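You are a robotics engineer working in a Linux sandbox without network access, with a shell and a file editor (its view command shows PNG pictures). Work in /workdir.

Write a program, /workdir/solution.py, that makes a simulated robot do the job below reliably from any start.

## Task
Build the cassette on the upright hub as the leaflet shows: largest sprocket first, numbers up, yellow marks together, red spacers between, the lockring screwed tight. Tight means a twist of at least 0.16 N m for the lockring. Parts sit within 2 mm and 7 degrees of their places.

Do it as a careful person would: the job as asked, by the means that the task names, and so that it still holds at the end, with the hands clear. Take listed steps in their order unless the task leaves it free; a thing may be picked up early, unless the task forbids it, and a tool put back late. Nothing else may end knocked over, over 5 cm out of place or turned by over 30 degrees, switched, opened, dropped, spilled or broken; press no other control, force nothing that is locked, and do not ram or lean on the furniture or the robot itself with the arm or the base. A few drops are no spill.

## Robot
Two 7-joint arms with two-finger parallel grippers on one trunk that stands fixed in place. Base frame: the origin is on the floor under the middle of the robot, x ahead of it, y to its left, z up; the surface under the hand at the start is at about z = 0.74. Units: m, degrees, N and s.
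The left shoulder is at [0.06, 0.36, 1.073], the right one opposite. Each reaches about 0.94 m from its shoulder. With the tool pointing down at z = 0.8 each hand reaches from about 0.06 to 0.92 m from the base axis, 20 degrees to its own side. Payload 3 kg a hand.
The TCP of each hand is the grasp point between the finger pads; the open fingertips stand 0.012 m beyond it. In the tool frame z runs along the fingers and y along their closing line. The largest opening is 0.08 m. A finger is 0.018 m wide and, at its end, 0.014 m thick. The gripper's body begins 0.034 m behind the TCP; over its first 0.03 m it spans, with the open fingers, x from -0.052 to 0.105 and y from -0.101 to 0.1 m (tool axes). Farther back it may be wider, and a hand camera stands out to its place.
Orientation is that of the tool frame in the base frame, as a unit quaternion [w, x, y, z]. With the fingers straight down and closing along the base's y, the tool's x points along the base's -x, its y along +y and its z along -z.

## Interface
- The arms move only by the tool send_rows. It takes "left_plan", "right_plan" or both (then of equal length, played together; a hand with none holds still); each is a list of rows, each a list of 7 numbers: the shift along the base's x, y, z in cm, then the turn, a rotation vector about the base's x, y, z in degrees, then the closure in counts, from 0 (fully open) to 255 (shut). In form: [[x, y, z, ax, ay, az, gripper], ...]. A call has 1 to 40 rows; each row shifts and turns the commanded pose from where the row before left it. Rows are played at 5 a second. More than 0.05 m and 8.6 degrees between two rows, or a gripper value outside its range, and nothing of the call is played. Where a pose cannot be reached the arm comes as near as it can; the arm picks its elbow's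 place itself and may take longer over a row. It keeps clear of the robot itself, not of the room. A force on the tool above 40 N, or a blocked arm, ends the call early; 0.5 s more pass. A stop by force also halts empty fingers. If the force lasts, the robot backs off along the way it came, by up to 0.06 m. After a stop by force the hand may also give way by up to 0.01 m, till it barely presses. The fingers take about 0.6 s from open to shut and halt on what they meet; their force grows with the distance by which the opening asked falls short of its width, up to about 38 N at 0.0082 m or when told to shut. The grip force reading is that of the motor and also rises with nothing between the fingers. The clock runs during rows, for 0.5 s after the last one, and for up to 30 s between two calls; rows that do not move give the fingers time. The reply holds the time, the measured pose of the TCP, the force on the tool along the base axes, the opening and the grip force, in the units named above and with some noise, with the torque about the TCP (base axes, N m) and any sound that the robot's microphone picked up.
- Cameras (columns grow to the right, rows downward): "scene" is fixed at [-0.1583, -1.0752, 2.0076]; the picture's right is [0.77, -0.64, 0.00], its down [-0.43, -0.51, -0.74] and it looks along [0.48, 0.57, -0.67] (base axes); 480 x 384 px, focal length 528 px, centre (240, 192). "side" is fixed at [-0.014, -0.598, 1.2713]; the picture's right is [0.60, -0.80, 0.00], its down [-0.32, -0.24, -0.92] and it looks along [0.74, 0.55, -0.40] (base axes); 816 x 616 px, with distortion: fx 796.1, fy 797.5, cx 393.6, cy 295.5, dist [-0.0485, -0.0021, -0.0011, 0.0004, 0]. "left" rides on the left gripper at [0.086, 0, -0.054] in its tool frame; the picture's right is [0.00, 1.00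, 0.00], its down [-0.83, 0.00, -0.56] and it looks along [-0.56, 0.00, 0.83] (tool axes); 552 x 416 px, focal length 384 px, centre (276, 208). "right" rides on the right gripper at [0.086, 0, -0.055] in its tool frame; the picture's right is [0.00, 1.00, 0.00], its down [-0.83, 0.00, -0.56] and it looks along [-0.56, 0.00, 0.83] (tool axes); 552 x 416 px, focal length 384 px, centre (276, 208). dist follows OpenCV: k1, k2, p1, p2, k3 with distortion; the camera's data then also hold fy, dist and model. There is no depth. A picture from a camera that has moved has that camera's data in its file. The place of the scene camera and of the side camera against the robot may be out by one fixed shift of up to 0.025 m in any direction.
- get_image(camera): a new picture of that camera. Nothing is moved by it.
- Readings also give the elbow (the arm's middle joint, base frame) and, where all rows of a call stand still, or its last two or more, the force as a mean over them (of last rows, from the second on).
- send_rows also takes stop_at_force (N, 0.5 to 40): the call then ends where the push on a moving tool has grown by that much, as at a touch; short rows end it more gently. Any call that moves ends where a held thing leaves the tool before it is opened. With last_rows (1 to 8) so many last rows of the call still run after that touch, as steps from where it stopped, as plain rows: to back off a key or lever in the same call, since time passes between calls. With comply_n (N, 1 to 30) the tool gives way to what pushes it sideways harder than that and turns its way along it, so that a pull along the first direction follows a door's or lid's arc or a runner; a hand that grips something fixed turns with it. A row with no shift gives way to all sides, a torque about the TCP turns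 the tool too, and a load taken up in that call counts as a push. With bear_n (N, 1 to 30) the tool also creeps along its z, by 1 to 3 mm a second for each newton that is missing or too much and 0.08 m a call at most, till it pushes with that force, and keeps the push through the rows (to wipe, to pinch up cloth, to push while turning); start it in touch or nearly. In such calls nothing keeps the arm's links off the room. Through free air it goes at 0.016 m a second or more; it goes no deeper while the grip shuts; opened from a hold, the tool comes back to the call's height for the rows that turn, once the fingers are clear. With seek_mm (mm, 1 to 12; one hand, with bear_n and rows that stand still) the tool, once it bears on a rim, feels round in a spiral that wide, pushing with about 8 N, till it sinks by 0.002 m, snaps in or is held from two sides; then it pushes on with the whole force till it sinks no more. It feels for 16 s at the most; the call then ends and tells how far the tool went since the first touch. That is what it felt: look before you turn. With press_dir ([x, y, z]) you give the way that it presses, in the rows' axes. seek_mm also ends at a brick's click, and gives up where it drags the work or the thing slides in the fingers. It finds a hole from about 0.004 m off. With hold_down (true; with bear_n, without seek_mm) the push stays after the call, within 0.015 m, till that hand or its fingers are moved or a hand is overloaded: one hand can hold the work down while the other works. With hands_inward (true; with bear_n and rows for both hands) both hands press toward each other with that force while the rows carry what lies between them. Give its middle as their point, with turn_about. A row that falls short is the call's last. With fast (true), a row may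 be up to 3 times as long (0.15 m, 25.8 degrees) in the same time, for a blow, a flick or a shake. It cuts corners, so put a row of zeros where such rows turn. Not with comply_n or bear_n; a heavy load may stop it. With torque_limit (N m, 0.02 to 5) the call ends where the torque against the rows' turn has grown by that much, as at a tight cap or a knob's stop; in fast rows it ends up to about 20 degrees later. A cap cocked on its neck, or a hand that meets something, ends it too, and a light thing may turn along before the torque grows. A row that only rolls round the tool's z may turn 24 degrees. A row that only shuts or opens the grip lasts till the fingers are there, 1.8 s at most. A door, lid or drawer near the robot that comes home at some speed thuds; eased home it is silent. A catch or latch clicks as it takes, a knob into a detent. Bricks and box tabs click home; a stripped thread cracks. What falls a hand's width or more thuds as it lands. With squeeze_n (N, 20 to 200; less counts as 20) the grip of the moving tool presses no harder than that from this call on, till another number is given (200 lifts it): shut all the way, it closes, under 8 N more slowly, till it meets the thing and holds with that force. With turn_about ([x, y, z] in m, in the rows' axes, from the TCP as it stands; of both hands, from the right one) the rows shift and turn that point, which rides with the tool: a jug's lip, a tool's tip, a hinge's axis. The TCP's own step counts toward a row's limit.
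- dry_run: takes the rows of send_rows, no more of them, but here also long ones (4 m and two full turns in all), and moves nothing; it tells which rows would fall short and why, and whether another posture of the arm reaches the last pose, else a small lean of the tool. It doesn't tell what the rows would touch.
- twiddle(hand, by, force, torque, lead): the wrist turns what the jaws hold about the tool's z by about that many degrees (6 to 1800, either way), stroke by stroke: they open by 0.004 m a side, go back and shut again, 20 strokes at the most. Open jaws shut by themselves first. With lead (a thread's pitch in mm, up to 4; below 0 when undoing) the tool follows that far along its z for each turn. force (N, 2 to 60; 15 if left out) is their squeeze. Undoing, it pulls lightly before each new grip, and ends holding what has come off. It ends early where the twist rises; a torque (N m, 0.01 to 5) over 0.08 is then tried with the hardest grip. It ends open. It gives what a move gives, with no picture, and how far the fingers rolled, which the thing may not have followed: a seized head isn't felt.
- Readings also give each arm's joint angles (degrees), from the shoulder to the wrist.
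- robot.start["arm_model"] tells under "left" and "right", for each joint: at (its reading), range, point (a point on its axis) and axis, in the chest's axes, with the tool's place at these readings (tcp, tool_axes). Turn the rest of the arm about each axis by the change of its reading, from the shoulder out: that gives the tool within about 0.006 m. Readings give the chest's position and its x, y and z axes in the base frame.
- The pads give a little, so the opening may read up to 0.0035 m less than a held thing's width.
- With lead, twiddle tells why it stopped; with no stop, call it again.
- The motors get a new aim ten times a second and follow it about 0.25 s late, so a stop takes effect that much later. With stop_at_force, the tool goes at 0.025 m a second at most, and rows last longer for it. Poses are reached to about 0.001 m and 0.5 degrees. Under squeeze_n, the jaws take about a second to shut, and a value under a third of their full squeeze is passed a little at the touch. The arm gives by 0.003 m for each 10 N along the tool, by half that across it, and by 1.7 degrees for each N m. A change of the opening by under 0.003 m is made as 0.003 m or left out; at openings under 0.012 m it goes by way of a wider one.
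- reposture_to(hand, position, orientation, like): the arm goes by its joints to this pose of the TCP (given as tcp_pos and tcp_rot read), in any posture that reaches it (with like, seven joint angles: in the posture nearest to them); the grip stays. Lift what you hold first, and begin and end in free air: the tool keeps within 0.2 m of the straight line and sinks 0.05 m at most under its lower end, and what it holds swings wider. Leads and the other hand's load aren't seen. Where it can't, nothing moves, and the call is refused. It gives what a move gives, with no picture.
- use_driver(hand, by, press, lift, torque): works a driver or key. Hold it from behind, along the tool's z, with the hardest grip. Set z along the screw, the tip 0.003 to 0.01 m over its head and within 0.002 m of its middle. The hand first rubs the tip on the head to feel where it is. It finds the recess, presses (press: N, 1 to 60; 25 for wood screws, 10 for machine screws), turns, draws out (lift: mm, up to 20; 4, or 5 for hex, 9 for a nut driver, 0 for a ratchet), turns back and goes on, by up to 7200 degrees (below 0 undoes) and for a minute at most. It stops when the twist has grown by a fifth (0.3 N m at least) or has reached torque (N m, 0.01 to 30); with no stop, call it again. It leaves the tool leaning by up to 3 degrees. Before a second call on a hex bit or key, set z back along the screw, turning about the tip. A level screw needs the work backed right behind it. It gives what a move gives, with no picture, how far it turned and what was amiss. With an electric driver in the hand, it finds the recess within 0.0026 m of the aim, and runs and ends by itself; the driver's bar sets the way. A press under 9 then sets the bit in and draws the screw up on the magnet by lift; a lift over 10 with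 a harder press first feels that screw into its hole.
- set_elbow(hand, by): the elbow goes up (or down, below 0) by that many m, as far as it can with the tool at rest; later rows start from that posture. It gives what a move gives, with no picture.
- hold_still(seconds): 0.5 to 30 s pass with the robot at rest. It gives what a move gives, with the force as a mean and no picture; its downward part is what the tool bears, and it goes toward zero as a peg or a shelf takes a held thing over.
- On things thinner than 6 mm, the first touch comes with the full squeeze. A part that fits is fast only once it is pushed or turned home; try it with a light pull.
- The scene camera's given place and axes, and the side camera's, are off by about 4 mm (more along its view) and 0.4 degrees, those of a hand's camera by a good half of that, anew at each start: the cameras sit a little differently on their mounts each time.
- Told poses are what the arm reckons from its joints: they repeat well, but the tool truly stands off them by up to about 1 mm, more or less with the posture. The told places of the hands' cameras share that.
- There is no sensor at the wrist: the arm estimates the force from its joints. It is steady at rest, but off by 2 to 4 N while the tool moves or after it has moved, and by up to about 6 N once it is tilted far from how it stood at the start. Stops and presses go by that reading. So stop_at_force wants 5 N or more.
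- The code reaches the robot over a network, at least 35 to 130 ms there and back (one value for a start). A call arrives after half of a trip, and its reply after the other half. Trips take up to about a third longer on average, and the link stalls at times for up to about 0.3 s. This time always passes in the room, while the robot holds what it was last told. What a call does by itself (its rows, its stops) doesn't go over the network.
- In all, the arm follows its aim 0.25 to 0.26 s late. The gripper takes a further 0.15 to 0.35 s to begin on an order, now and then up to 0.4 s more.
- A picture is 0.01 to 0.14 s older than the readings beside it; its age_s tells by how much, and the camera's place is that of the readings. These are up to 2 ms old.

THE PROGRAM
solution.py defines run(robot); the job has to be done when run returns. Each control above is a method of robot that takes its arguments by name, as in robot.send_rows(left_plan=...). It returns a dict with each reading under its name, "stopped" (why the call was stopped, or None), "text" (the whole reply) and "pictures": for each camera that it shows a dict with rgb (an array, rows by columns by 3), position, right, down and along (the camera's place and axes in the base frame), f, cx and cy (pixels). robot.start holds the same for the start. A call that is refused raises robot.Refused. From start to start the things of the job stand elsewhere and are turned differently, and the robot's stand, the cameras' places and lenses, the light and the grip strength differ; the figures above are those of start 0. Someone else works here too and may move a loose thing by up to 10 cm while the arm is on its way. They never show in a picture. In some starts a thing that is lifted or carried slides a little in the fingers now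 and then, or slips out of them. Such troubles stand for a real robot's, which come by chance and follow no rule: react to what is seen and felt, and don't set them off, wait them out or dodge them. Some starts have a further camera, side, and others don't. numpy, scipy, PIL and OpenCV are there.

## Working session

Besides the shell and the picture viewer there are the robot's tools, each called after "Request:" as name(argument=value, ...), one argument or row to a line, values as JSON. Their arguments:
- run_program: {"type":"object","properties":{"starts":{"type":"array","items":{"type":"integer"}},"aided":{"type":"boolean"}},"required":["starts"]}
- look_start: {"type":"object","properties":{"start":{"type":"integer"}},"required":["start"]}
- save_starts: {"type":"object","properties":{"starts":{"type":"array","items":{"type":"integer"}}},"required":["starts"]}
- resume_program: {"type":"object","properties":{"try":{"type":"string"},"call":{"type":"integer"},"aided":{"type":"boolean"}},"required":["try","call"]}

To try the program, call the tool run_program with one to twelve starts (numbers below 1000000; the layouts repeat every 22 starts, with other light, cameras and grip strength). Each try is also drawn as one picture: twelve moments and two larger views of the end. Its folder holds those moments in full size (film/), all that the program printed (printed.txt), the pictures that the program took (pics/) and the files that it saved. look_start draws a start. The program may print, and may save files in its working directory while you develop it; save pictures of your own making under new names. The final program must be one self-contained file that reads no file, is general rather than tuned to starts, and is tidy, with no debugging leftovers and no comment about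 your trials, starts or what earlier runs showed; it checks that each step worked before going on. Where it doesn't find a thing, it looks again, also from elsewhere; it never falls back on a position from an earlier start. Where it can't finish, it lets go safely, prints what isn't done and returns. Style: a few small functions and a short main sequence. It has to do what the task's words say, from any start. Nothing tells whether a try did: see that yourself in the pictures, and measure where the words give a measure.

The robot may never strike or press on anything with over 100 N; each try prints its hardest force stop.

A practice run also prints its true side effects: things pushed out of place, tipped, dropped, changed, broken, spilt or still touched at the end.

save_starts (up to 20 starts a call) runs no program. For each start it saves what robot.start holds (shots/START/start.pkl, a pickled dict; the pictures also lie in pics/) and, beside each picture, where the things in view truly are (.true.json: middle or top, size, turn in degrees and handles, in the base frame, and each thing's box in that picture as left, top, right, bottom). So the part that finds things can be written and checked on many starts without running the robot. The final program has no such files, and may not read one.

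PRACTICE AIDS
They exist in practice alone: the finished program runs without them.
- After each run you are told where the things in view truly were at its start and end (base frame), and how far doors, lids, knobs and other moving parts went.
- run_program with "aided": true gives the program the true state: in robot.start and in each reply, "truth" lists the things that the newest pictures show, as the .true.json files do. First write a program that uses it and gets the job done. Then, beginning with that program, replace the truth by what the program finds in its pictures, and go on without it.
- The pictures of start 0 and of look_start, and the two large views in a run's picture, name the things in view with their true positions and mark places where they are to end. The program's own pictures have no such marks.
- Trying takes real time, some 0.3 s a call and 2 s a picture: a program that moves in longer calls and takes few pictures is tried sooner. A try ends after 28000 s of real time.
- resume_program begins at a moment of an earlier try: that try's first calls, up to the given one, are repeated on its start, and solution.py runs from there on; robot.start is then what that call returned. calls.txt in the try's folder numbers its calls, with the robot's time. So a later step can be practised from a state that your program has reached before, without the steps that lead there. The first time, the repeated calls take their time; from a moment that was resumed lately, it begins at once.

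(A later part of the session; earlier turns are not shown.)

View /workdir/v/b0.png

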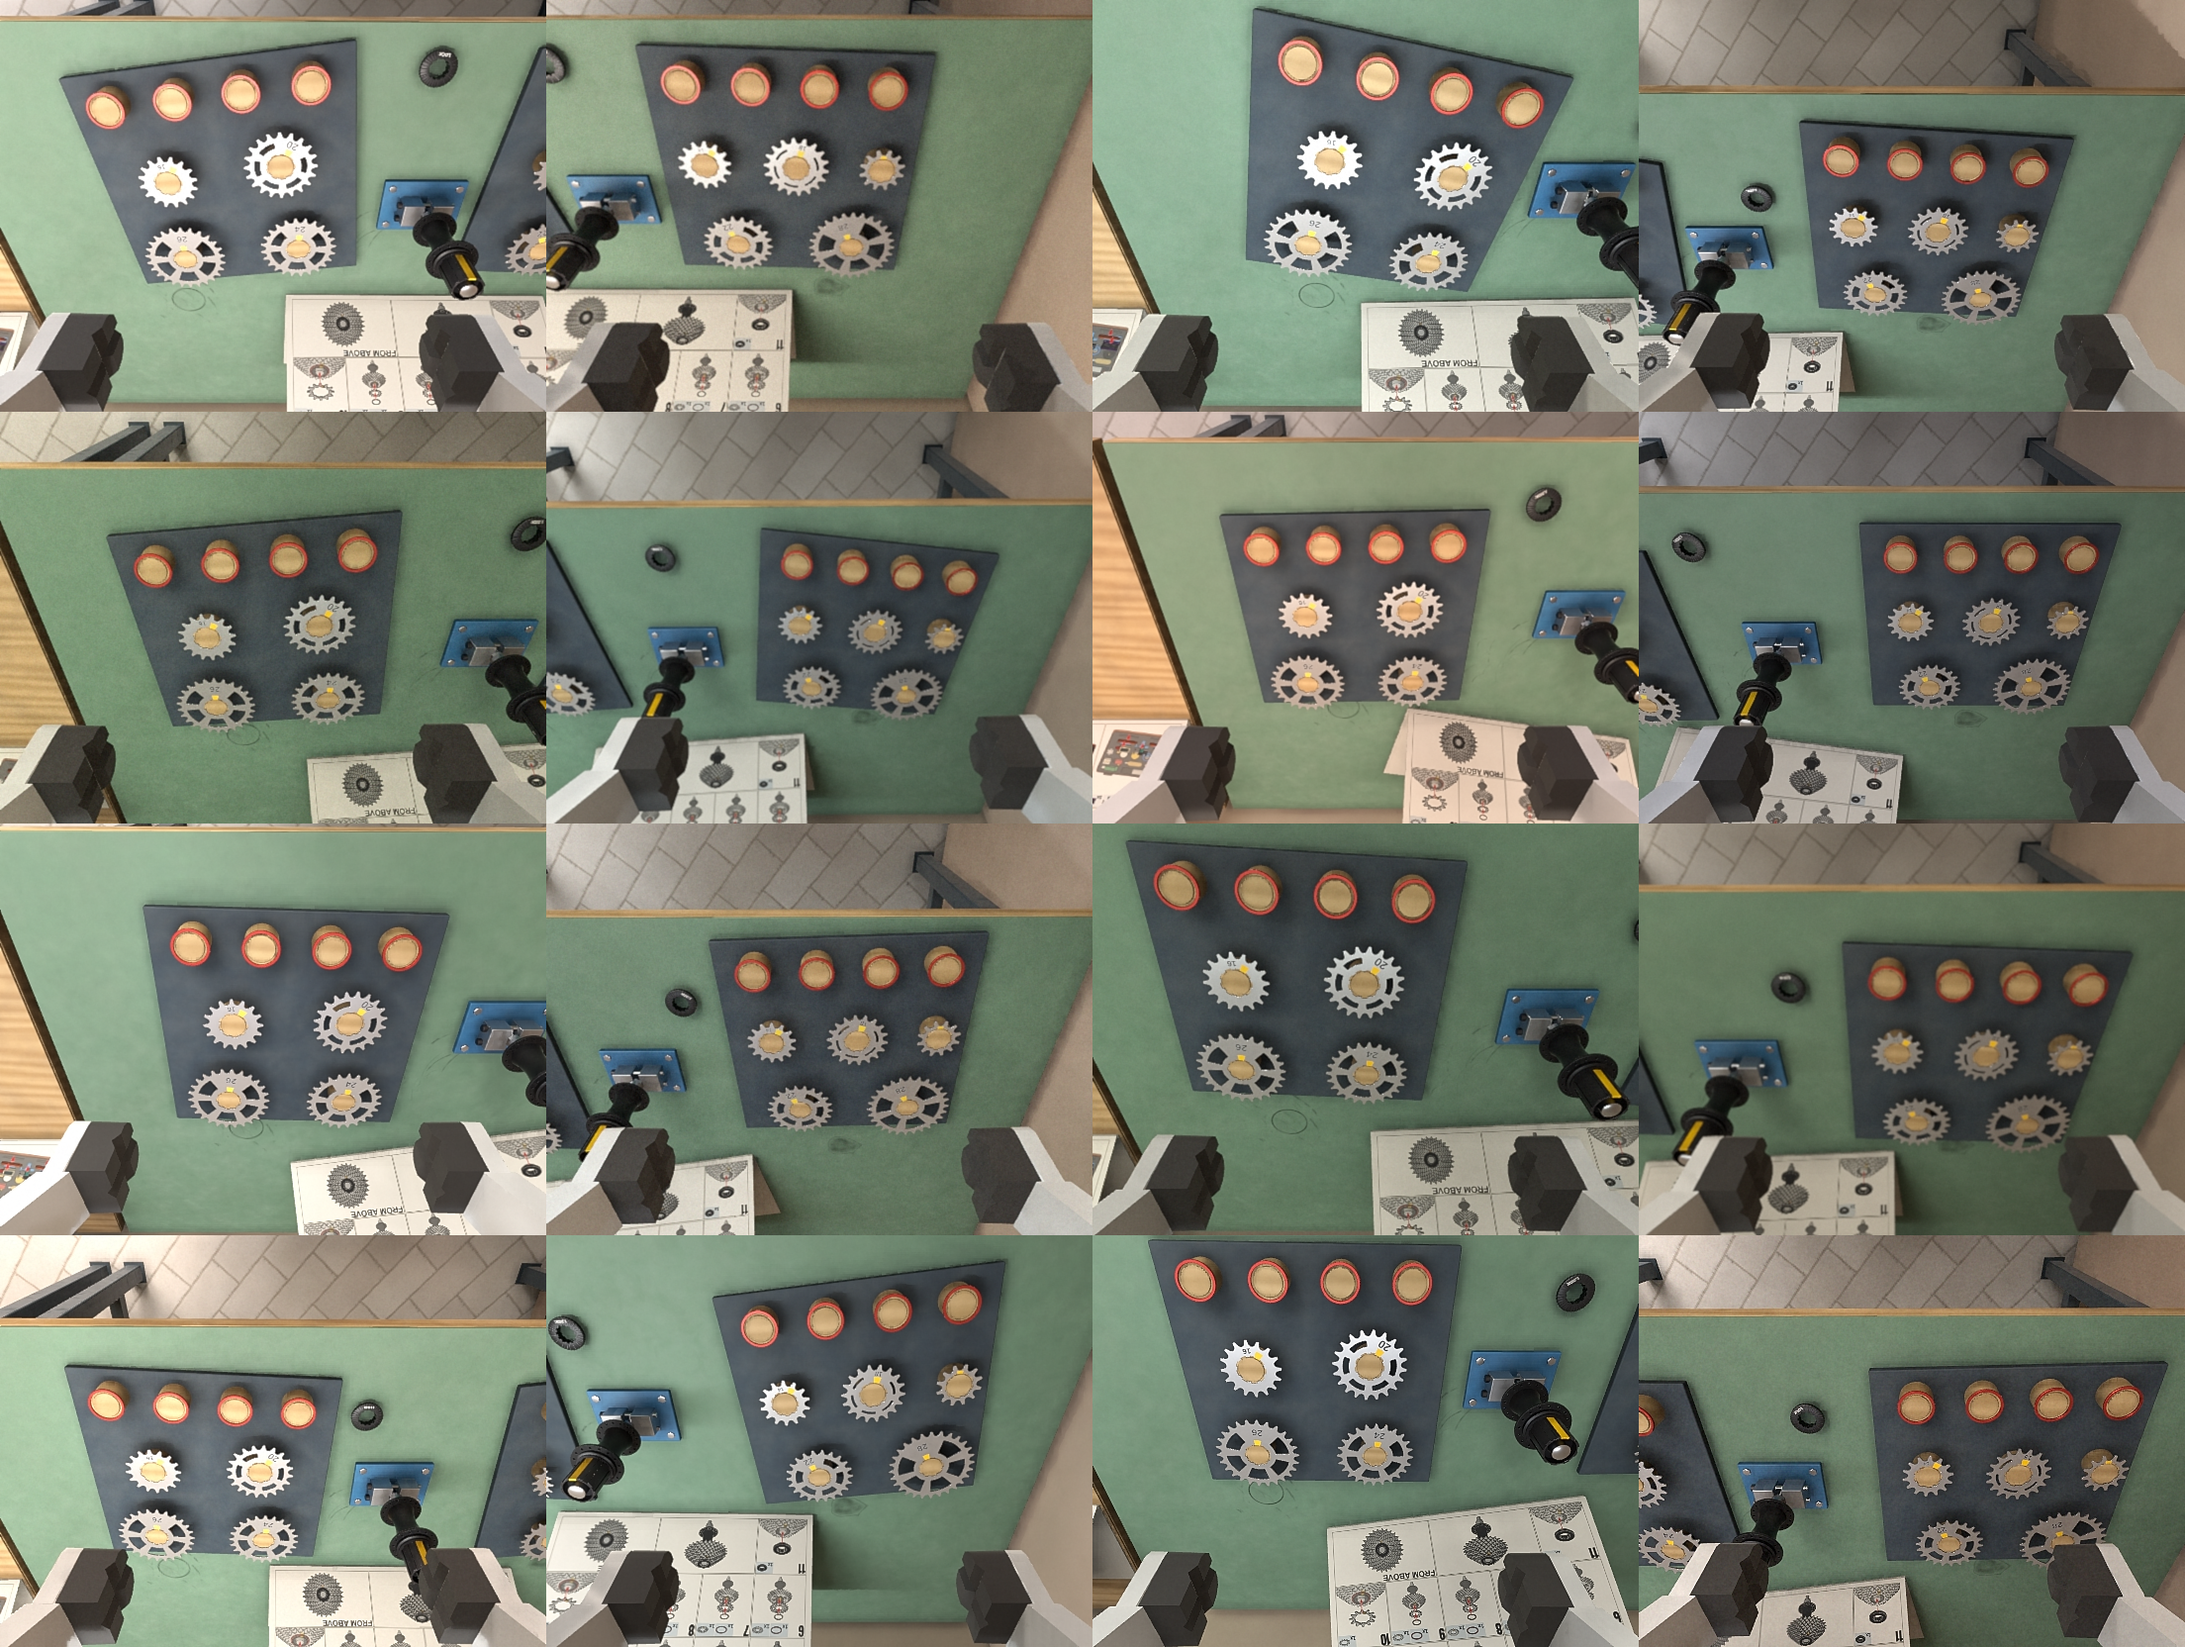

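View /workdir/v/b1.png

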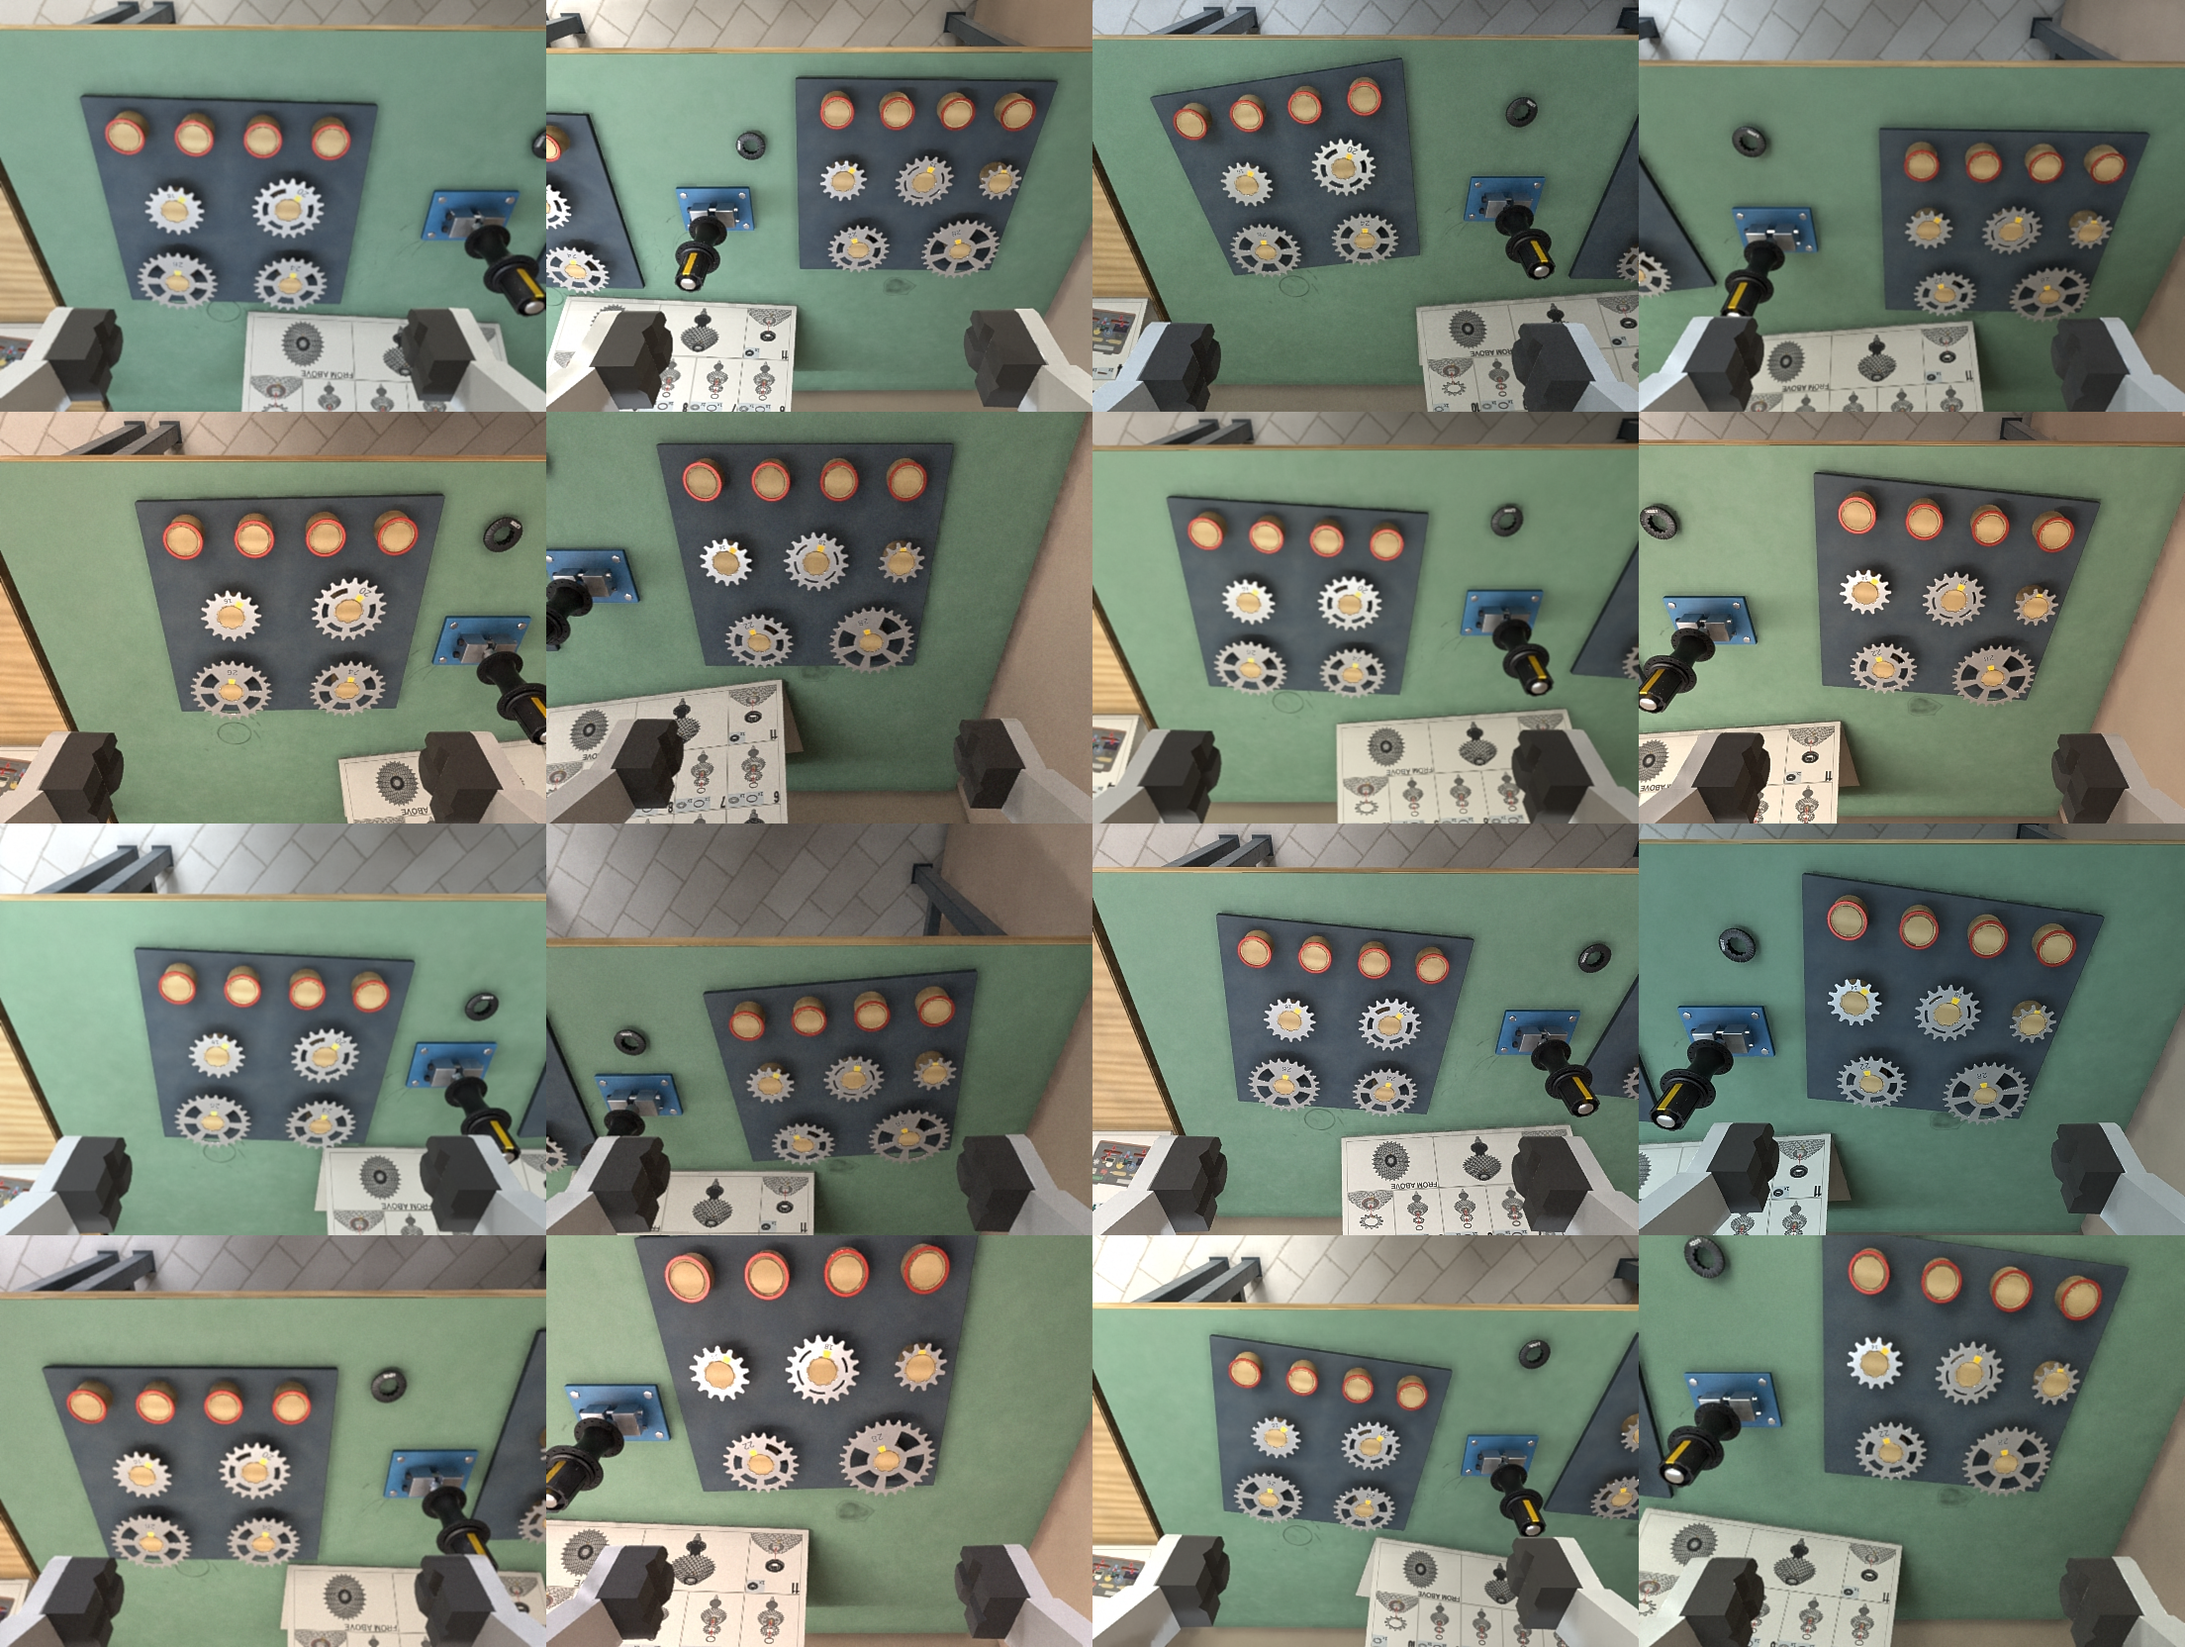

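```bash
cd /workdir; cat > lib0.py <<'EOF'
import numpy as np, pickle
from scipy.spatial.transform import Rotation as Rot
def ray(p,u,v):
    d=np.array(p['along'])+np.array(p['right'])*(u-p['cx'])/p['f']+np.array(p['down'])*(v-p['cy'])/p['f']
    return np.array(p['position']),d/np.linalg.norm(d)
def tri(rays):
    A=np.zeros((3,3));b=np.zeros(3)
    for o,d in rays:
        M=np.eye(3)-np.outer(d,d);A+=M;b+=M@o
    return np.linalg.solve(A,b)
def onz(p,u,v,z):
    o,d=ray(p,u,v);return o+d*(z-o[2])/d[2]
EOF
python3 -c "
from lib0 import *
s=pickle.load(open('shots/0/start.pkl','rb'));P=s['pictures']
print(tri([ray(P['right'],470,253),ray(P['left'],97,231)]))
print(tri([ray(P['right'],434,89),ray(P['left'],102,60)]))
print(onz(P['right'],258,276,.74),onz(P['left'],268,278,.74))
"
cat > solution.py <<'EOF'
import numpy as np, pickle, time
from scipy.spatial.transform import Rotation as Rot
DOWN=Rot.from_quat([0,1,0,0])
class Arm:
    def __init__(s,robot,side):
        s.r=robot;s.side=side;s.last=robot.start;s.grip=0
        s.p,s.R=s.pose()
    def pose(s):
        q=s.last[s.side+'_tcp_rot']
        return np.array(s.last[s.side+'_tcp_pos']),Rot.from_quat([q[1],q[2],q[3],q[0]])
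    def go(s,p,R=None,grip=None,step=0.04,rest=1,**kw):
        R=s.R if R is None else R
        if grip is not None:s.grip=grip
        p=np.array(p,float)
        d=p-s.p;w=(R*s.R.inv()).as_rotvec(degrees=True)
        n=int(max(1,np.ceil(np.linalg.norm(d)/step),np.ceil(np.linalg.norm(w)/8)))
        rows=[[*(d*100/n),*(w/n),s.grip]]*n+[[0,0,0,0,0,0,s.grip]]*rest
        t=time.time()
        s.last=s.r.send_rows(**{s.side+'_plan':[[float(x) for x in r] for r in rows]},**kw)
        s.p,s.R=p,R
        q,Q=s.pose()
        print(s.side,'go',p.round(4),'err',((q-p)*1000).round(1),(Q*R.inv()).as_rotvec(degrees=True).round(2),s.last['stopped'],'t',round(time.time()-t,2))
        return s.last
shots={}
def snap(robot,cam,name):
    t=time.time()
    r=robot.get_image(camera=cam)
    shots[name]={k:(dict(v[cam]) if k=='pictures' else v) for k,v in r.items()}
    print('snap',name,round(time.time()-t,2))
def view(arm,target,dist,tilt,yaw=0):
    R=Rot.from_euler('z',yaw,degrees=True)*Rot.from_euler('y',tilt,degrees=True)*DOWN
    along=R.apply([-0.5614,0,0.8275]);cam=np.array(target)-along*dist
    return arm.go(cam-R.apply([0.086,0,-0.054]),R)
def run(robot):
    print([m for m in dir(robot) if not m.startswith('_')])
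    L,Rr=Arm(robot,'left'),Arm(robot,'right')
    r=L.go(L.p+[0,0.1,0]);print(r['text']);print(type(r['pictures']),list(r['pictures']))
    for n,xy in [(28,(.845,.318)),(22,(.832,.158)),(14,(.706,.138)),(18,(.714,.25)),(12,(.722,.355)),('sp',(.618,.282))]:
        view(L,[*xy,.775],0.16,20);snap(robot,'left',f's{n}')
    L.go([0.55,0.35,1.1],DOWN)
    for n,xy in [(26,(.816,-.369)),(24,(.817,-.209)),(20,(.686,-.218)),(16,(.691,-.358))]:
        view(Rr,[*xy,.775],0.16,20);snap(robot,'right',f's{n}')
    Rr.go([0.6,-0.2,1.05],DOWN)
    hub=[0.76,-0.02,0.905]
    for i,(t,y) in enumerate([(20,0),(0,0),(-20,0),(0,60),(33,0)]):
        view(Rr,hub,0.14,t,y);snap(robot,'right',f'hub{i}')
    Rr.go([0.6,-0.1,1.05],DOWN)
    view(Rr,[0.63,-0.01,0.745],0.13,10);snap(robot,'right','lock0')
    Rr.go([0.6,-0.1,1.05],DOWN)
    view(Rr,[0.96,-0.04,0.84],0.3,-15);snap(robot,'right','leaf');snap(robot,'side','side')
    pickle.dump(shots,open('shots.pkl','wb'))
EOF
```

```text
[ 0.7673701  -0.01396983  0.90067841]
[ 0.63266788 -0.03262126  0.74565224]
[ 0.95813256 -0.2622605   0.74      ] [0.99299416 0.15773633 0.74      ]
```

```bash
cd /workdir; sed -i 's/hub=\[0.76,-0.02,0.905\]/hub=[0.767,-0.014,0.90]/; s/\[0.63,-0.01,0.745\]/[0.633,-0.033,0.745]/' solution.py
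```

```text
(no output)
```

Request:
run_program(
  starts=[0],
  aided=true,
)

```text
start 0: the program ran to its end; ended at 45 s after 40 calls; force stops 0; side effects: none; picture: runs/002_start0/film.png
truly, at the start (base frame, m): cassette sprocket middle [0.845, 0.318, 0.775], turned -73.0 degrees; cassette sprocket middle [0.832, 0.158, 0.775], turned -73.0 degrees; cassette sprocket middle [0.722, 0.355, 0.775], turned -93.0 degrees; cassette sprocket middle [0.714, 0.25, 0.775], turned -109.0 degrees; cassette sprocket middle [0.706, 0.138, 0.775], turned -126.0 degrees; spacer ring middle [0.624, 0.357, 0.775], turned -94.0 degrees; spacer ring middle [0.618, 0.282, 0.775], turned -94.0 degrees; spacer ring middle [0.613, 0.208, 0.775], turned -94.0 degrees; spacer ring middle [0.607, 0.133, 0.775], turned -94.0 degrees; cassette sprocket middle [0.817, -0.209, 0.775], turned -99.0 degrees; cassette sprocket middle [0.816, -0.369, 0.775], turned -97.0 degrees; cassette sprocket middle [0.686, -0.218, 0.775], turned -122.0 degrees; cassette sprocket middle [0.691, -0.358, 0.775], turned -122.0 degrees; spacer ring middle [0.595, -0.175, 0.775], turned -90.0 degrees; spacer ring middle [0.594, -0.25, 0.775], turned -90.0 degrees; spacer ring middle [0.593, -0.325, 0.775], turned -90.0 degrees
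truly, at the end (base frame, m): cassette sprocket middle [0.845, 0.318, 0.775], turned -73.0 degrees; cassette sprocket middle [0.832, 0.158, 0.775], turned -73.0 degrees; cassette sprocket middle [0.722, 0.355, 0.775], turned -93.0 degrees; cassette sprocket middle [0.714, 0.25, 0.775], turned -109.0 degrees; cassette sprocket middle [0.706, 0.138, 0.775], turned -126.0 degrees; spacer ring middle [0.624, 0.357, 0.775], turned -94.0 degrees; spacer ring middle [0.618, 0.282, 0.775], turned -94.0 degrees; spacer ring middle [0.613, 0.208, 0.775], turned -94.0 degrees; spacer ring middle [0.607, 0.133, 0.775], turned -94.0 degrees; cassette sprocket middle [0.817, -0.209, 0.775], turned -99.0 degrees; cassette sprocket middle [0.816, -0.369, 0.775], turned -97.0 degrees; cassette sprocket middle [0.686, -0.218, 0.775], turned -122.0 degrees; cassette sprocket middle [0.691, -0.358, 0.775], turned -122.0 degrees; spacer ring middle [0.595, -0.175, 0.775], turned -90.0 degrees; spacer ring middle [0.594, -0.25, 0.775], turned -90.0 degrees; spacer ring middle [0.593, -0.325, 0.775], turned -90.0 degrees
.07, 0.02]
right_gripper_width: 0.0802
right_finger_force: 0.0
right_joint angles: [8.5, -6.7, 5.3, 111.1, 0.7, 75.5, 13.6]
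right_elbow: [0.1029, -0.3459, 1.3962]
left joints allow a turn about the tool's z of: [210.0, -110.0]
chest position: [-0.0001, 0.0002, 1.0729]
chest axes: [[1.0, 0.0001, 0.0], [-0.0001, 1.0, 0.0], [0.0, 0.0, 1.0]]
<class 'dict'> []
left go [0.8682 0.318  0.85  ] err [-63.6 -11.3  75.6] [-0.02 -4.94 -0.11] None t 0.64
snap s28 0.46
left go [0.8552 0.158  0.85  ] err [-59.1  74.3  75.5] [-0.02 -4.94 -0.11] None t 0.37
snap s22 0.36
left go [0.7292 0.138  0.85  ] err [-59.4  74.2  75.4] [-0.02 -5.05 -0.11] None t 0.4
snap s14 0.29
left go [0.7372 0.25   0.85  ] err [-59.5  74.6  75.7] [-0.13 -4.94 -0.09] None t 0.29
snap s18 0.27
left go [0.7452 0.355  0.85  ] err [-58.6  74.4  75.4] [-0.13 -4.94 -0.09] None t 0.31
snap s12 0.32
left go [0.6412 0.282  0.85  ] err [-58.7  74.9  75.5] [-0.02 -5.05 -0.11] None t 0.32
snap ssp 0.27
left go [0.55 0.35 1.1 ] err [-58.8  74.7  75.5] [ 0.   -4.81 -0.11] None t 0.42
right go [ 0.8392 -0.369   0.85  ] err [-39.   19.5  44.4] [ 0.11 -2.75 -0.02] None t 0.7
snap s26 0.38
right go [ 0.8402 -0.209   0.85  ] err [-41.6 -97.6  44.9] [ 0.02 -2.75  0.11] None t 0.28
snap s24 0.28
right go [ 0.7092 -0.218   0.85  ] err [-41.4 -98.1  45.1] [ 0.11 -2.86 -0.02] None t 0.39
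snap s20 0.28
right go [ 0.7142 -0.358   0.85  ] err [-41.3 -98.5  45.1] [ 0.11 -2.75 -0.02] None t 0.29
snap s16 0.3
right go [ 0.6  -0.2   1.05] err [-41.9 -97.7  45.2] [ 0.   -3.09 -0.11] None t 0.4
right go [ 0.7951 -0.014   0.9556] err [ -45.1 -101.5   46.3] [-0.02 -3.32 -0.11] None t 0.57
snap hub0 0.32
right go [ 0.7744 -0.014   0.9618] err [ -46.  -101.8   46.2] [ 0.   -3.32  0.11] None t 0.33
snap hub1 0.33
right go [ 0.7528 -0.014   0.9607] err [ -45.6 -101.9   45.8] [ 0.13 -3.54 -0.09] None t 0.27
snap hub2 0.27
right go [ 0.7707 -0.0076  0.9618] err [ -46.2 -101.8   45.8] [ 2.81 -1.42  0.  ] None t 0.45
snap hub3 0.29
right go [ 0.8069 -0.014   0.9478] err [-61.4 -99.1  51.5] [  7.74 -15.56  23.68] None t 0.48
snap hub4 0.33
right go [ 0.6  -0.1   1.05] err [-61.7 -99.4  51. ] [ -6.37 -15.64  24.1 ] None t 0.56
right go [ 0.6551 -0.033   0.7955] err [-62.2 -99.4  51.3] [ -2.13 -15.39  24.85] None t 0.43
snap lock0 0.37
right go [ 0.6  -0.1   1.05] err [-61.9 -99.4  51.2] [ -6.37 -15.3   24.34] None t 0.43
right go [ 0.8301 -0.04    1.0063] err [-61.9 -99.3  51.2] [-12.28 -15.5   21.4 ] None t 0.43
snap leaf 0.3
snap side 0.71
```

```bash
cd /workdir; ls runs/* ; head -40 runs/002_start0/printed.txt; head -30 runs/002_start0/calls.txt | cut -c1-400
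```

```text
calls.txt
film
film.png
pics
printed.txt
shots.pkl
solution.py
['Refused', 'start']
left go [0.6093 0.2717 1.1617] err [-0.5  0.1 -0.8] [0. 0. 0.] None t 0.33
clock: 1.6
left_tcp_pos: [0.6088, 0.2718, 1.1609]
left_tcp_rot: [0.0, 0.0, 1.0, 0.0]
left_wrist_force: [-0.7, -1.8, 0.4]
left_ft_torque: [-0.04, -0.09, 0.01]
left_gripper_width: 0.0802
left_finger_force: 0.1
left_joint angles: [8.2, -1.3, 0.9, 106.7, 0.0, 74.6, 9.1]
left_elbow: [0.135, 0.3478, 1.3907]
right_tcp_pos: [0.5699, -0.2315, 1.173]
right_tcp_rot: [0.0, 0.0, 1.0, 0.0]
right_wrist_force: [0.2, -0.1, 0.0]
right_ft_torque: [0.12, 0.07, 0.02]
right_gripper_width: 0.0802
right_finger_force: 0.0
right_joint angles: [8.5, -6.7, 5.3, 111.1, 0.7, 75.5, 13.6]
right_elbow: [0.1029, -0.3459, 1.3962]
left joints allow a turn about the tool's z of: [210.0, -110.0]
chest position: [-0.0001, 0.0002, 1.0729]
chest axes: [[1.0, 0.0001, 0.0], [-0.0001, 1.0, 0.0], [0.0, 0.0, 1.0]]
<class 'dict'> []
left go [0.8682 0.318  0.85  ] err [-63.6 -11.3  75.6] [-0.02 -4.94 -0.11] None t 0.64
snap s28 0.46
left go [0.8552 0.158  0.85  ] err [-59.1  74.3  75.5] [-0.02 -4.94 -0.11] None t 0.37
snap s22 0.36
left go [0.7292 0.138  0.85  ] err [-59.4  74.2  75.4] [-0.02 -5.05 -0.11] None t 0.4
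snap s14 0.29
left go [0.7372 0.25   0.85  ] err [-59.5  74.6  75.7] [-0.13 -4.94 -0.09] None t 0.29
snap s18 0.27
left go [0.7452 0.355  0.85  ] err [-58.6  74.4  75.4] [-0.13 -4.94 -0.09] None t 0.31
snap s12 0.32
left go [0.6412 0.282  0.85  ] err [-58.7  74.9  75.5] [-0.02 -5.05 -0.11] None t 0.32
snap ssp 0.27
left go [0.55 0.35 1.1 ] err [-58.8  74.7  75.5] [ 0.   -4.81 -0.11] None t 0.42
right go [ 0.8392 -0.369   0.85  ] err [-39.   19.5  44.4] [ 0.11 -2.75 -0.02] None t 0.7
snap s26 0.38
right go [ 0.8402 -0.209   0.85  ] err [-41.6 -97.6  44.9] [ 0.02 -2.75  0.11] None t 0.28
snap s24 0.28
1 1.6 s send_rows
2 4.2 s send_rows
3 4.3 s get_image
4 5.6 s send_rows
5 5.6 s get_image
6 7.6 s send_rows
7 7.7 s get_image
8 9.2 s send_rows
9 9.3 s get_image
10 10.8 s send_rows
11 10.9 s get_image
12 12.5 s send_rows
13 12.5 s get_image
14 14.7 s send_rows
15 17.8 s send_rows
16 17.9 s get_image
17 18.9 s send_rows
18 18.9 s get_image
19 21.1 s send_rows
20 21.2 s get_image
21 22.8 s send_rows
22 22.9 s get_image
23 25.1 s send_rows
24 27.5 s send_rows
25 27.6 s get_image
26 29.2 s send_rows
27 29.3 s get_image
28 30.6 s send_rows
29 30.7 s get_image
30 33.1 s send_rows
```

```bash
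cd /workdir; cat > hubs.py <<'EOF'
from lib0 import *
import cv2,json
for i in range(20):
    s=pickle.load(open(f'shots/{i}/start.pkl','rb'));P=s['pictures']
    out=[]
    for c in ('left','right'):
        p=P[c];im=p['rgb'].astype(float)
        m=(im[...,2]>im[...,0]*1.6)&(im[...,2]>im[...,1]*1.1)&(im[...,2]>90)
        m=cv2.morphologyEx(m.astype(np.uint8),cv2.MORPH_OPEN,np.ones((3,3)))
        v,u=np.nonzero(m)
        if len(u)<300 or u.min()<2 or u.max()>549: continue
        pts=np.array([onz(p,a,b,0.746)[:2] for a,b in zip(u,v)],np.float32)
        (cx,cy),(w,h),a=cv2.minAreaRect(pts)
        out.append((c,round(cx,3),round(cy,3),round(w,3),round(h,3),round(a,1), round(np.hypot(cx-.06,cy-.36),3),round(np.hypot(cx-.06,cy+.36),3)))
    print(i,out)
EOF
python3 hubs.py; python3 -c "
import pickle
s=pickle.load(open('runs/002_start0/shots.pkl','rb'))
print(s['s28'].keys());print(s['s28']['text']);print(s['s28']['truth'][:2] if isinstance(s['s28']['truth'],list) else s['s28']['truth'])"
```

```text
0 [('left', 0.766, -0.015, 0.108, 0.079, 90.0, np.float64(0.8), np.float64(0.786)), ('right', 0.766, -0.016, 0.11, 0.08, 89.1, np.float64(0.8), np.float64(0.786))]
1 [('left', 0.77, 0.082, 0.11, 0.081, 89.9, np.float64(0.762), np.float64(0.837))]
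2 [('right', 0.763, -0.016, 0.111, 0.079, 89.6, np.float64(0.797), np.float64(0.782))]
3 [('left', 0.761, 0.083, 0.078, 0.108, 0.0, np.float64(0.754), np.float64(0.829))]
4 [('left', 0.767, -0.067, 0.077, 0.108, 0.0, np.float64(0.826), np.float64(0.765)), ('right', 0.764, -0.066, 0.077, 0.111, 0.0, np.float64(0.823), np.float64(0.763))]
5 [('left', 0.768, 0.039, 0.08, 0.109, 0.1, np.float64(0.777), np.float64(0.813)), ('right', 0.76, 0.028, 0.075, 0.109, 0.0, np.float64(0.775), np.float64(0.801))]
6 [('left', 0.763, -0.014, 0.08, 0.108, 0.2, np.float64(0.796), np.float64(0.784))]
7 [('left', 0.77, -0.02, 0.109, 0.079, 90.0, np.float64(0.805), np.float64(0.787)), ('right', 0.767, -0.019, 0.109, 0.077, 90.0, np.float64(0.802), np.float64(0.785))]
8 [('left', 0.765, -0.063, 0.108, 0.078, 89.9, np.float64(0.822), np.float64(0.765)), ('right', 0.767, -0.064, 0.111, 0.079, 89.9, np.float64(0.824), np.float64(0.766))]
9 [('left', 0.77, 0.034, 0.108, 0.078, 89.9, np.float64(0.781), np.float64(0.812)), ('right', 0.769, 0.036, 0.109, 0.078, 90.0, np.float64(0.779), np.float64(0.812))]
10 [('left', 0.771, 0.086, 0.077, 0.108, 0.1, np.float64(0.762), np.float64(0.839)), ('right', 0.767, 0.085, 0.078, 0.109, 0.1, np.float64(0.759), np.float64(0.835))]
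11 [('left', 0.768, -0.014, 0.108, 0.078, 89.9, np.float64(0.801), np.float64(0.788)), ('right', 0.771, -0.018, 0.109, 0.078, 90.0, np.float64(0.805), np.float64(0.789))]
12 [('left', 0.763, 0.032, 0.078, 0.11, 0.0, np.float64(0.776), np.float64(0.805)), ('right', 0.767, 0.029, 0.111, 0.08, 89.9, np.float64(0.781), np.float64(0.807))]
13 [('right', 0.767, -0.015, 0.11, 0.078, 90.0, np.float64(0.8), np.float64(0.787))]
14 [('left', 0.769, -0.017, 0.109, 0.078, 89.9, np.float64(0.802), np.float64(0.787)), ('right', 0.767, -0.016, 0.08, 0.111, 0.0, np.float64(0.8), np.float64(0.786))]
15 [('left', 0.767, 0.032, 0.077, 0.106, 0.4, np.float64(0.779), np.float64(0.808)), ('right', 0.769, 0.033, 0.079, 0.11, 0.1, np.float64(0.781), np.float64(0.811))]
16 [('left', 0.766, -0.016, 0.108, 0.078, 90.0, np.float64(0.8), np.float64(0.785)), ('right', 0.768, -0.016, 0.077, 0.11, 0.0, np.float64(0.801), np.float64(0.787))]
17 [('left', 0.773, -0.017, 0.076, 0.107, 0.0, np.float64(0.807), np.float64(0.791)), ('right', 0.768, -0.014, 0.079, 0.11, 0.0, np.float64(0.8), np.float64(0.787))]
18 [('left', 0.766, -0.01, 0.078, 0.108, 0.0, np.float64(0.797), np.float64(0.788)), ('right', 0.769, -0.016, 0.109, 0.079, 89.9, np.float64(0.803), np.float64(0.788))]
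19 [('left', 0.77, -0.019, 0.08, 0.11, 0.0, np.float64(0.805), np.float64(0.788)), ('right', 0.764, -0.015, 0.079, 0.11, 0.1, np.float64(0.798), np.float64(0.785))]
dict_keys(['stopped', 'text', 'taken', 'truth', 'pictures'])
taken
[{'name': 'cassette sprocket', 'centre': [0.845, 0.318, 0.775], 'size': [0.119, 0.117, 0.002], 'yaw': -73.0, 'tilt': 0, 'foot_top_z': [0.774, 0.776]}, {'name': 'cassette sprocket', 'centre': [0.832, 0.158, 0.775], 'size': [0.095, 0.093, 0.002], 'yaw': -73.0, 'tilt': 0, 'foot_top_z': [0.774, 0.776]}]
```

View /workdir/runs/002_start0/film.png

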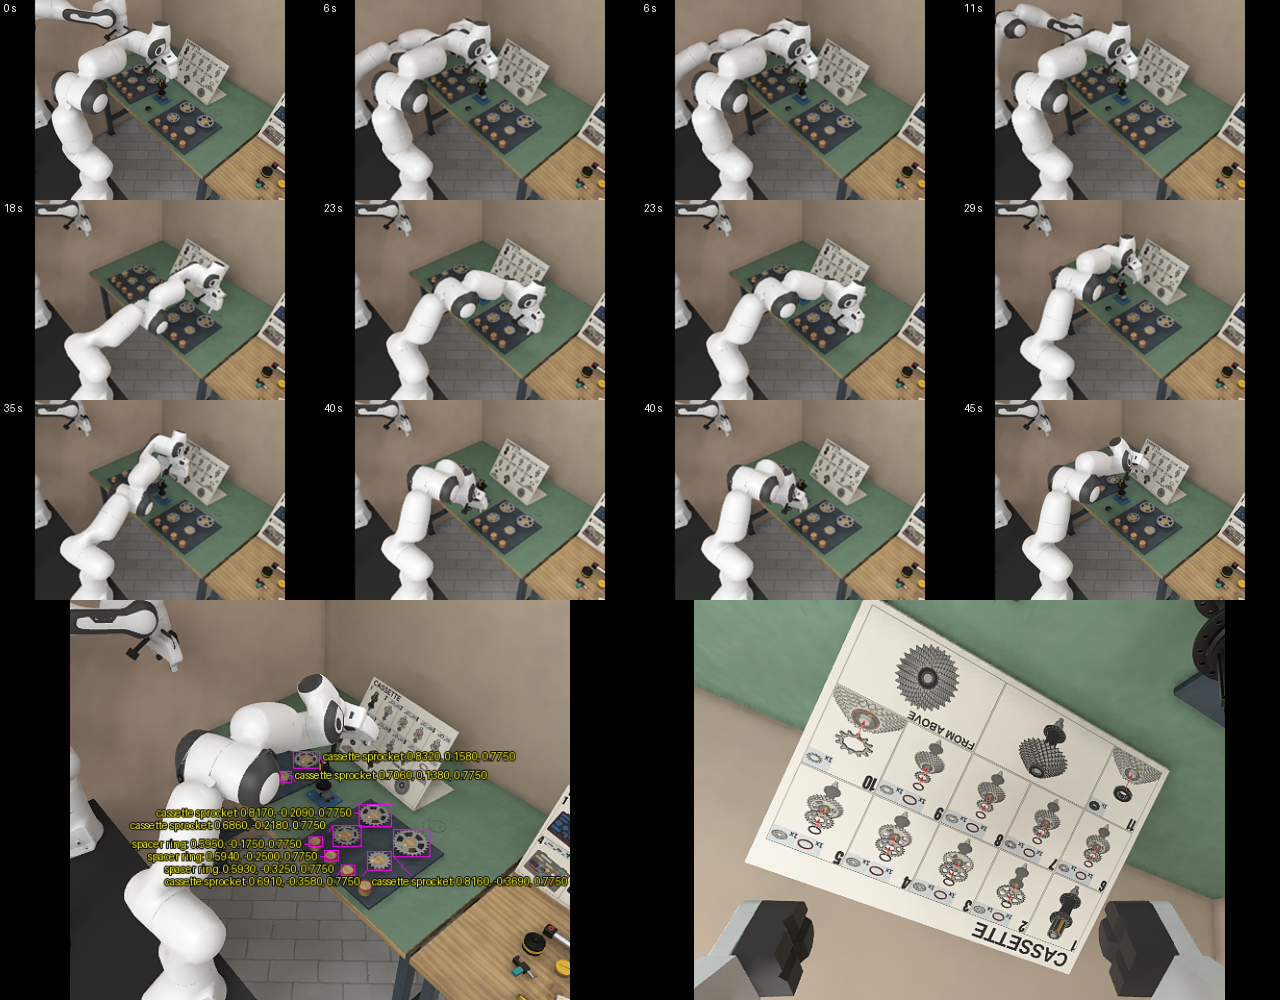

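```bash
cd /workdir; python3 - <<'EOF'
s=open('solution.py').read()
s=s.replace("        d=p-s.p;w=","        s.p,s.R=s.pose()\n        d=p-s.p;w=")
s=s[:s.index('def run(robot)')]+'''def run(robot):
    L,Rr=Arm(robot,'left'),Arm(robot,'right')
    for n,xy in [(28,(.845,.318)),(22,(.832,.158)),(14,(.706,.138)),(18,(.714,.25)),(12,(.722,.355)),('sp',(.618,.282))]:
        view(L,[*xy,.775],0.15,0 if xy[0]>.8 else 15);snap(robot,'left',f's{n}')
    view(L,[.618,.282,.775],0.11,-25);snap(robot,'left','spside')
    L.go([0.55,0.35,1.1],DOWN)
    for n,xy in [(26,(.816,-.369)),(24,(.817,-.209)),(20,(.686,-.218)),(16,(.691,-.358))]:
        view(Rr,[*xy,.775],0.15,0 if xy[0]>.8 else 15);snap(robot,'right',f's{n}')
    Rr.go([0.6,-0.2,1.05],DOWN)
    hub=[0.767,-0.014,0.90]
    for i,(t,y,d) in enumerate([(0,0,.12),(-20,0,.12),(0,60,.12),(0,-60,.12),(0,110,.12)]):
        view(Rr,hub,d,t,y);snap(robot,'right',f'hub{i}')
    Rr.go([0.6,-0.1,1.05],DOWN)
    Rr.go([0.66,-0.014,0.95],Rot.from_euler('y',-45,degrees=True)*DOWN);
    Rr.go([0.72,-0.014,0.915]);snap(robot,'right','hubside')
    Rr.go([0.6,-0.1,1.05],DOWN)
    view(Rr,[0.633,-0.033,0.745],0.12,10);snap(robot,'right','lock0')
    view(Rr,[0.633,-0.033,0.745],0.12,-15);snap(robot,'right','lock1')
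    Rr.go([0.55,-0.15,1.0],DOWN)
    Rr.go([0.55,-0.10,1.0],Rot.from_euler('x',70,degrees=True)*DOWN)
    L.go([0.55,0.1,1.05],Rot.from_euler('z',-90,degrees=True)*DOWN)
    snap(robot,'left','f0')
    L.go([0.55,0.05,1.06],Rot.from_euler('x',-20,degrees=True)*Rot.from_euler('z',-90,degrees=True)*DOWN)
    snap(robot,'left','f1');snap(robot,'right','f2')
    Rr.go(Rr.p,grip=255,rest=5);snap(robot,'left','f3');snap(robot,'right','f4')
    Rr.go(Rr.p,grip=128,rest=5);snap(robot,'left','f5');snap(robot,'right','f6')
    pickle.dump(shots,open('shots.pkl','wb'))
'''
open('solution.py','w').write(s)
EOF
```

```text
(no output)
```

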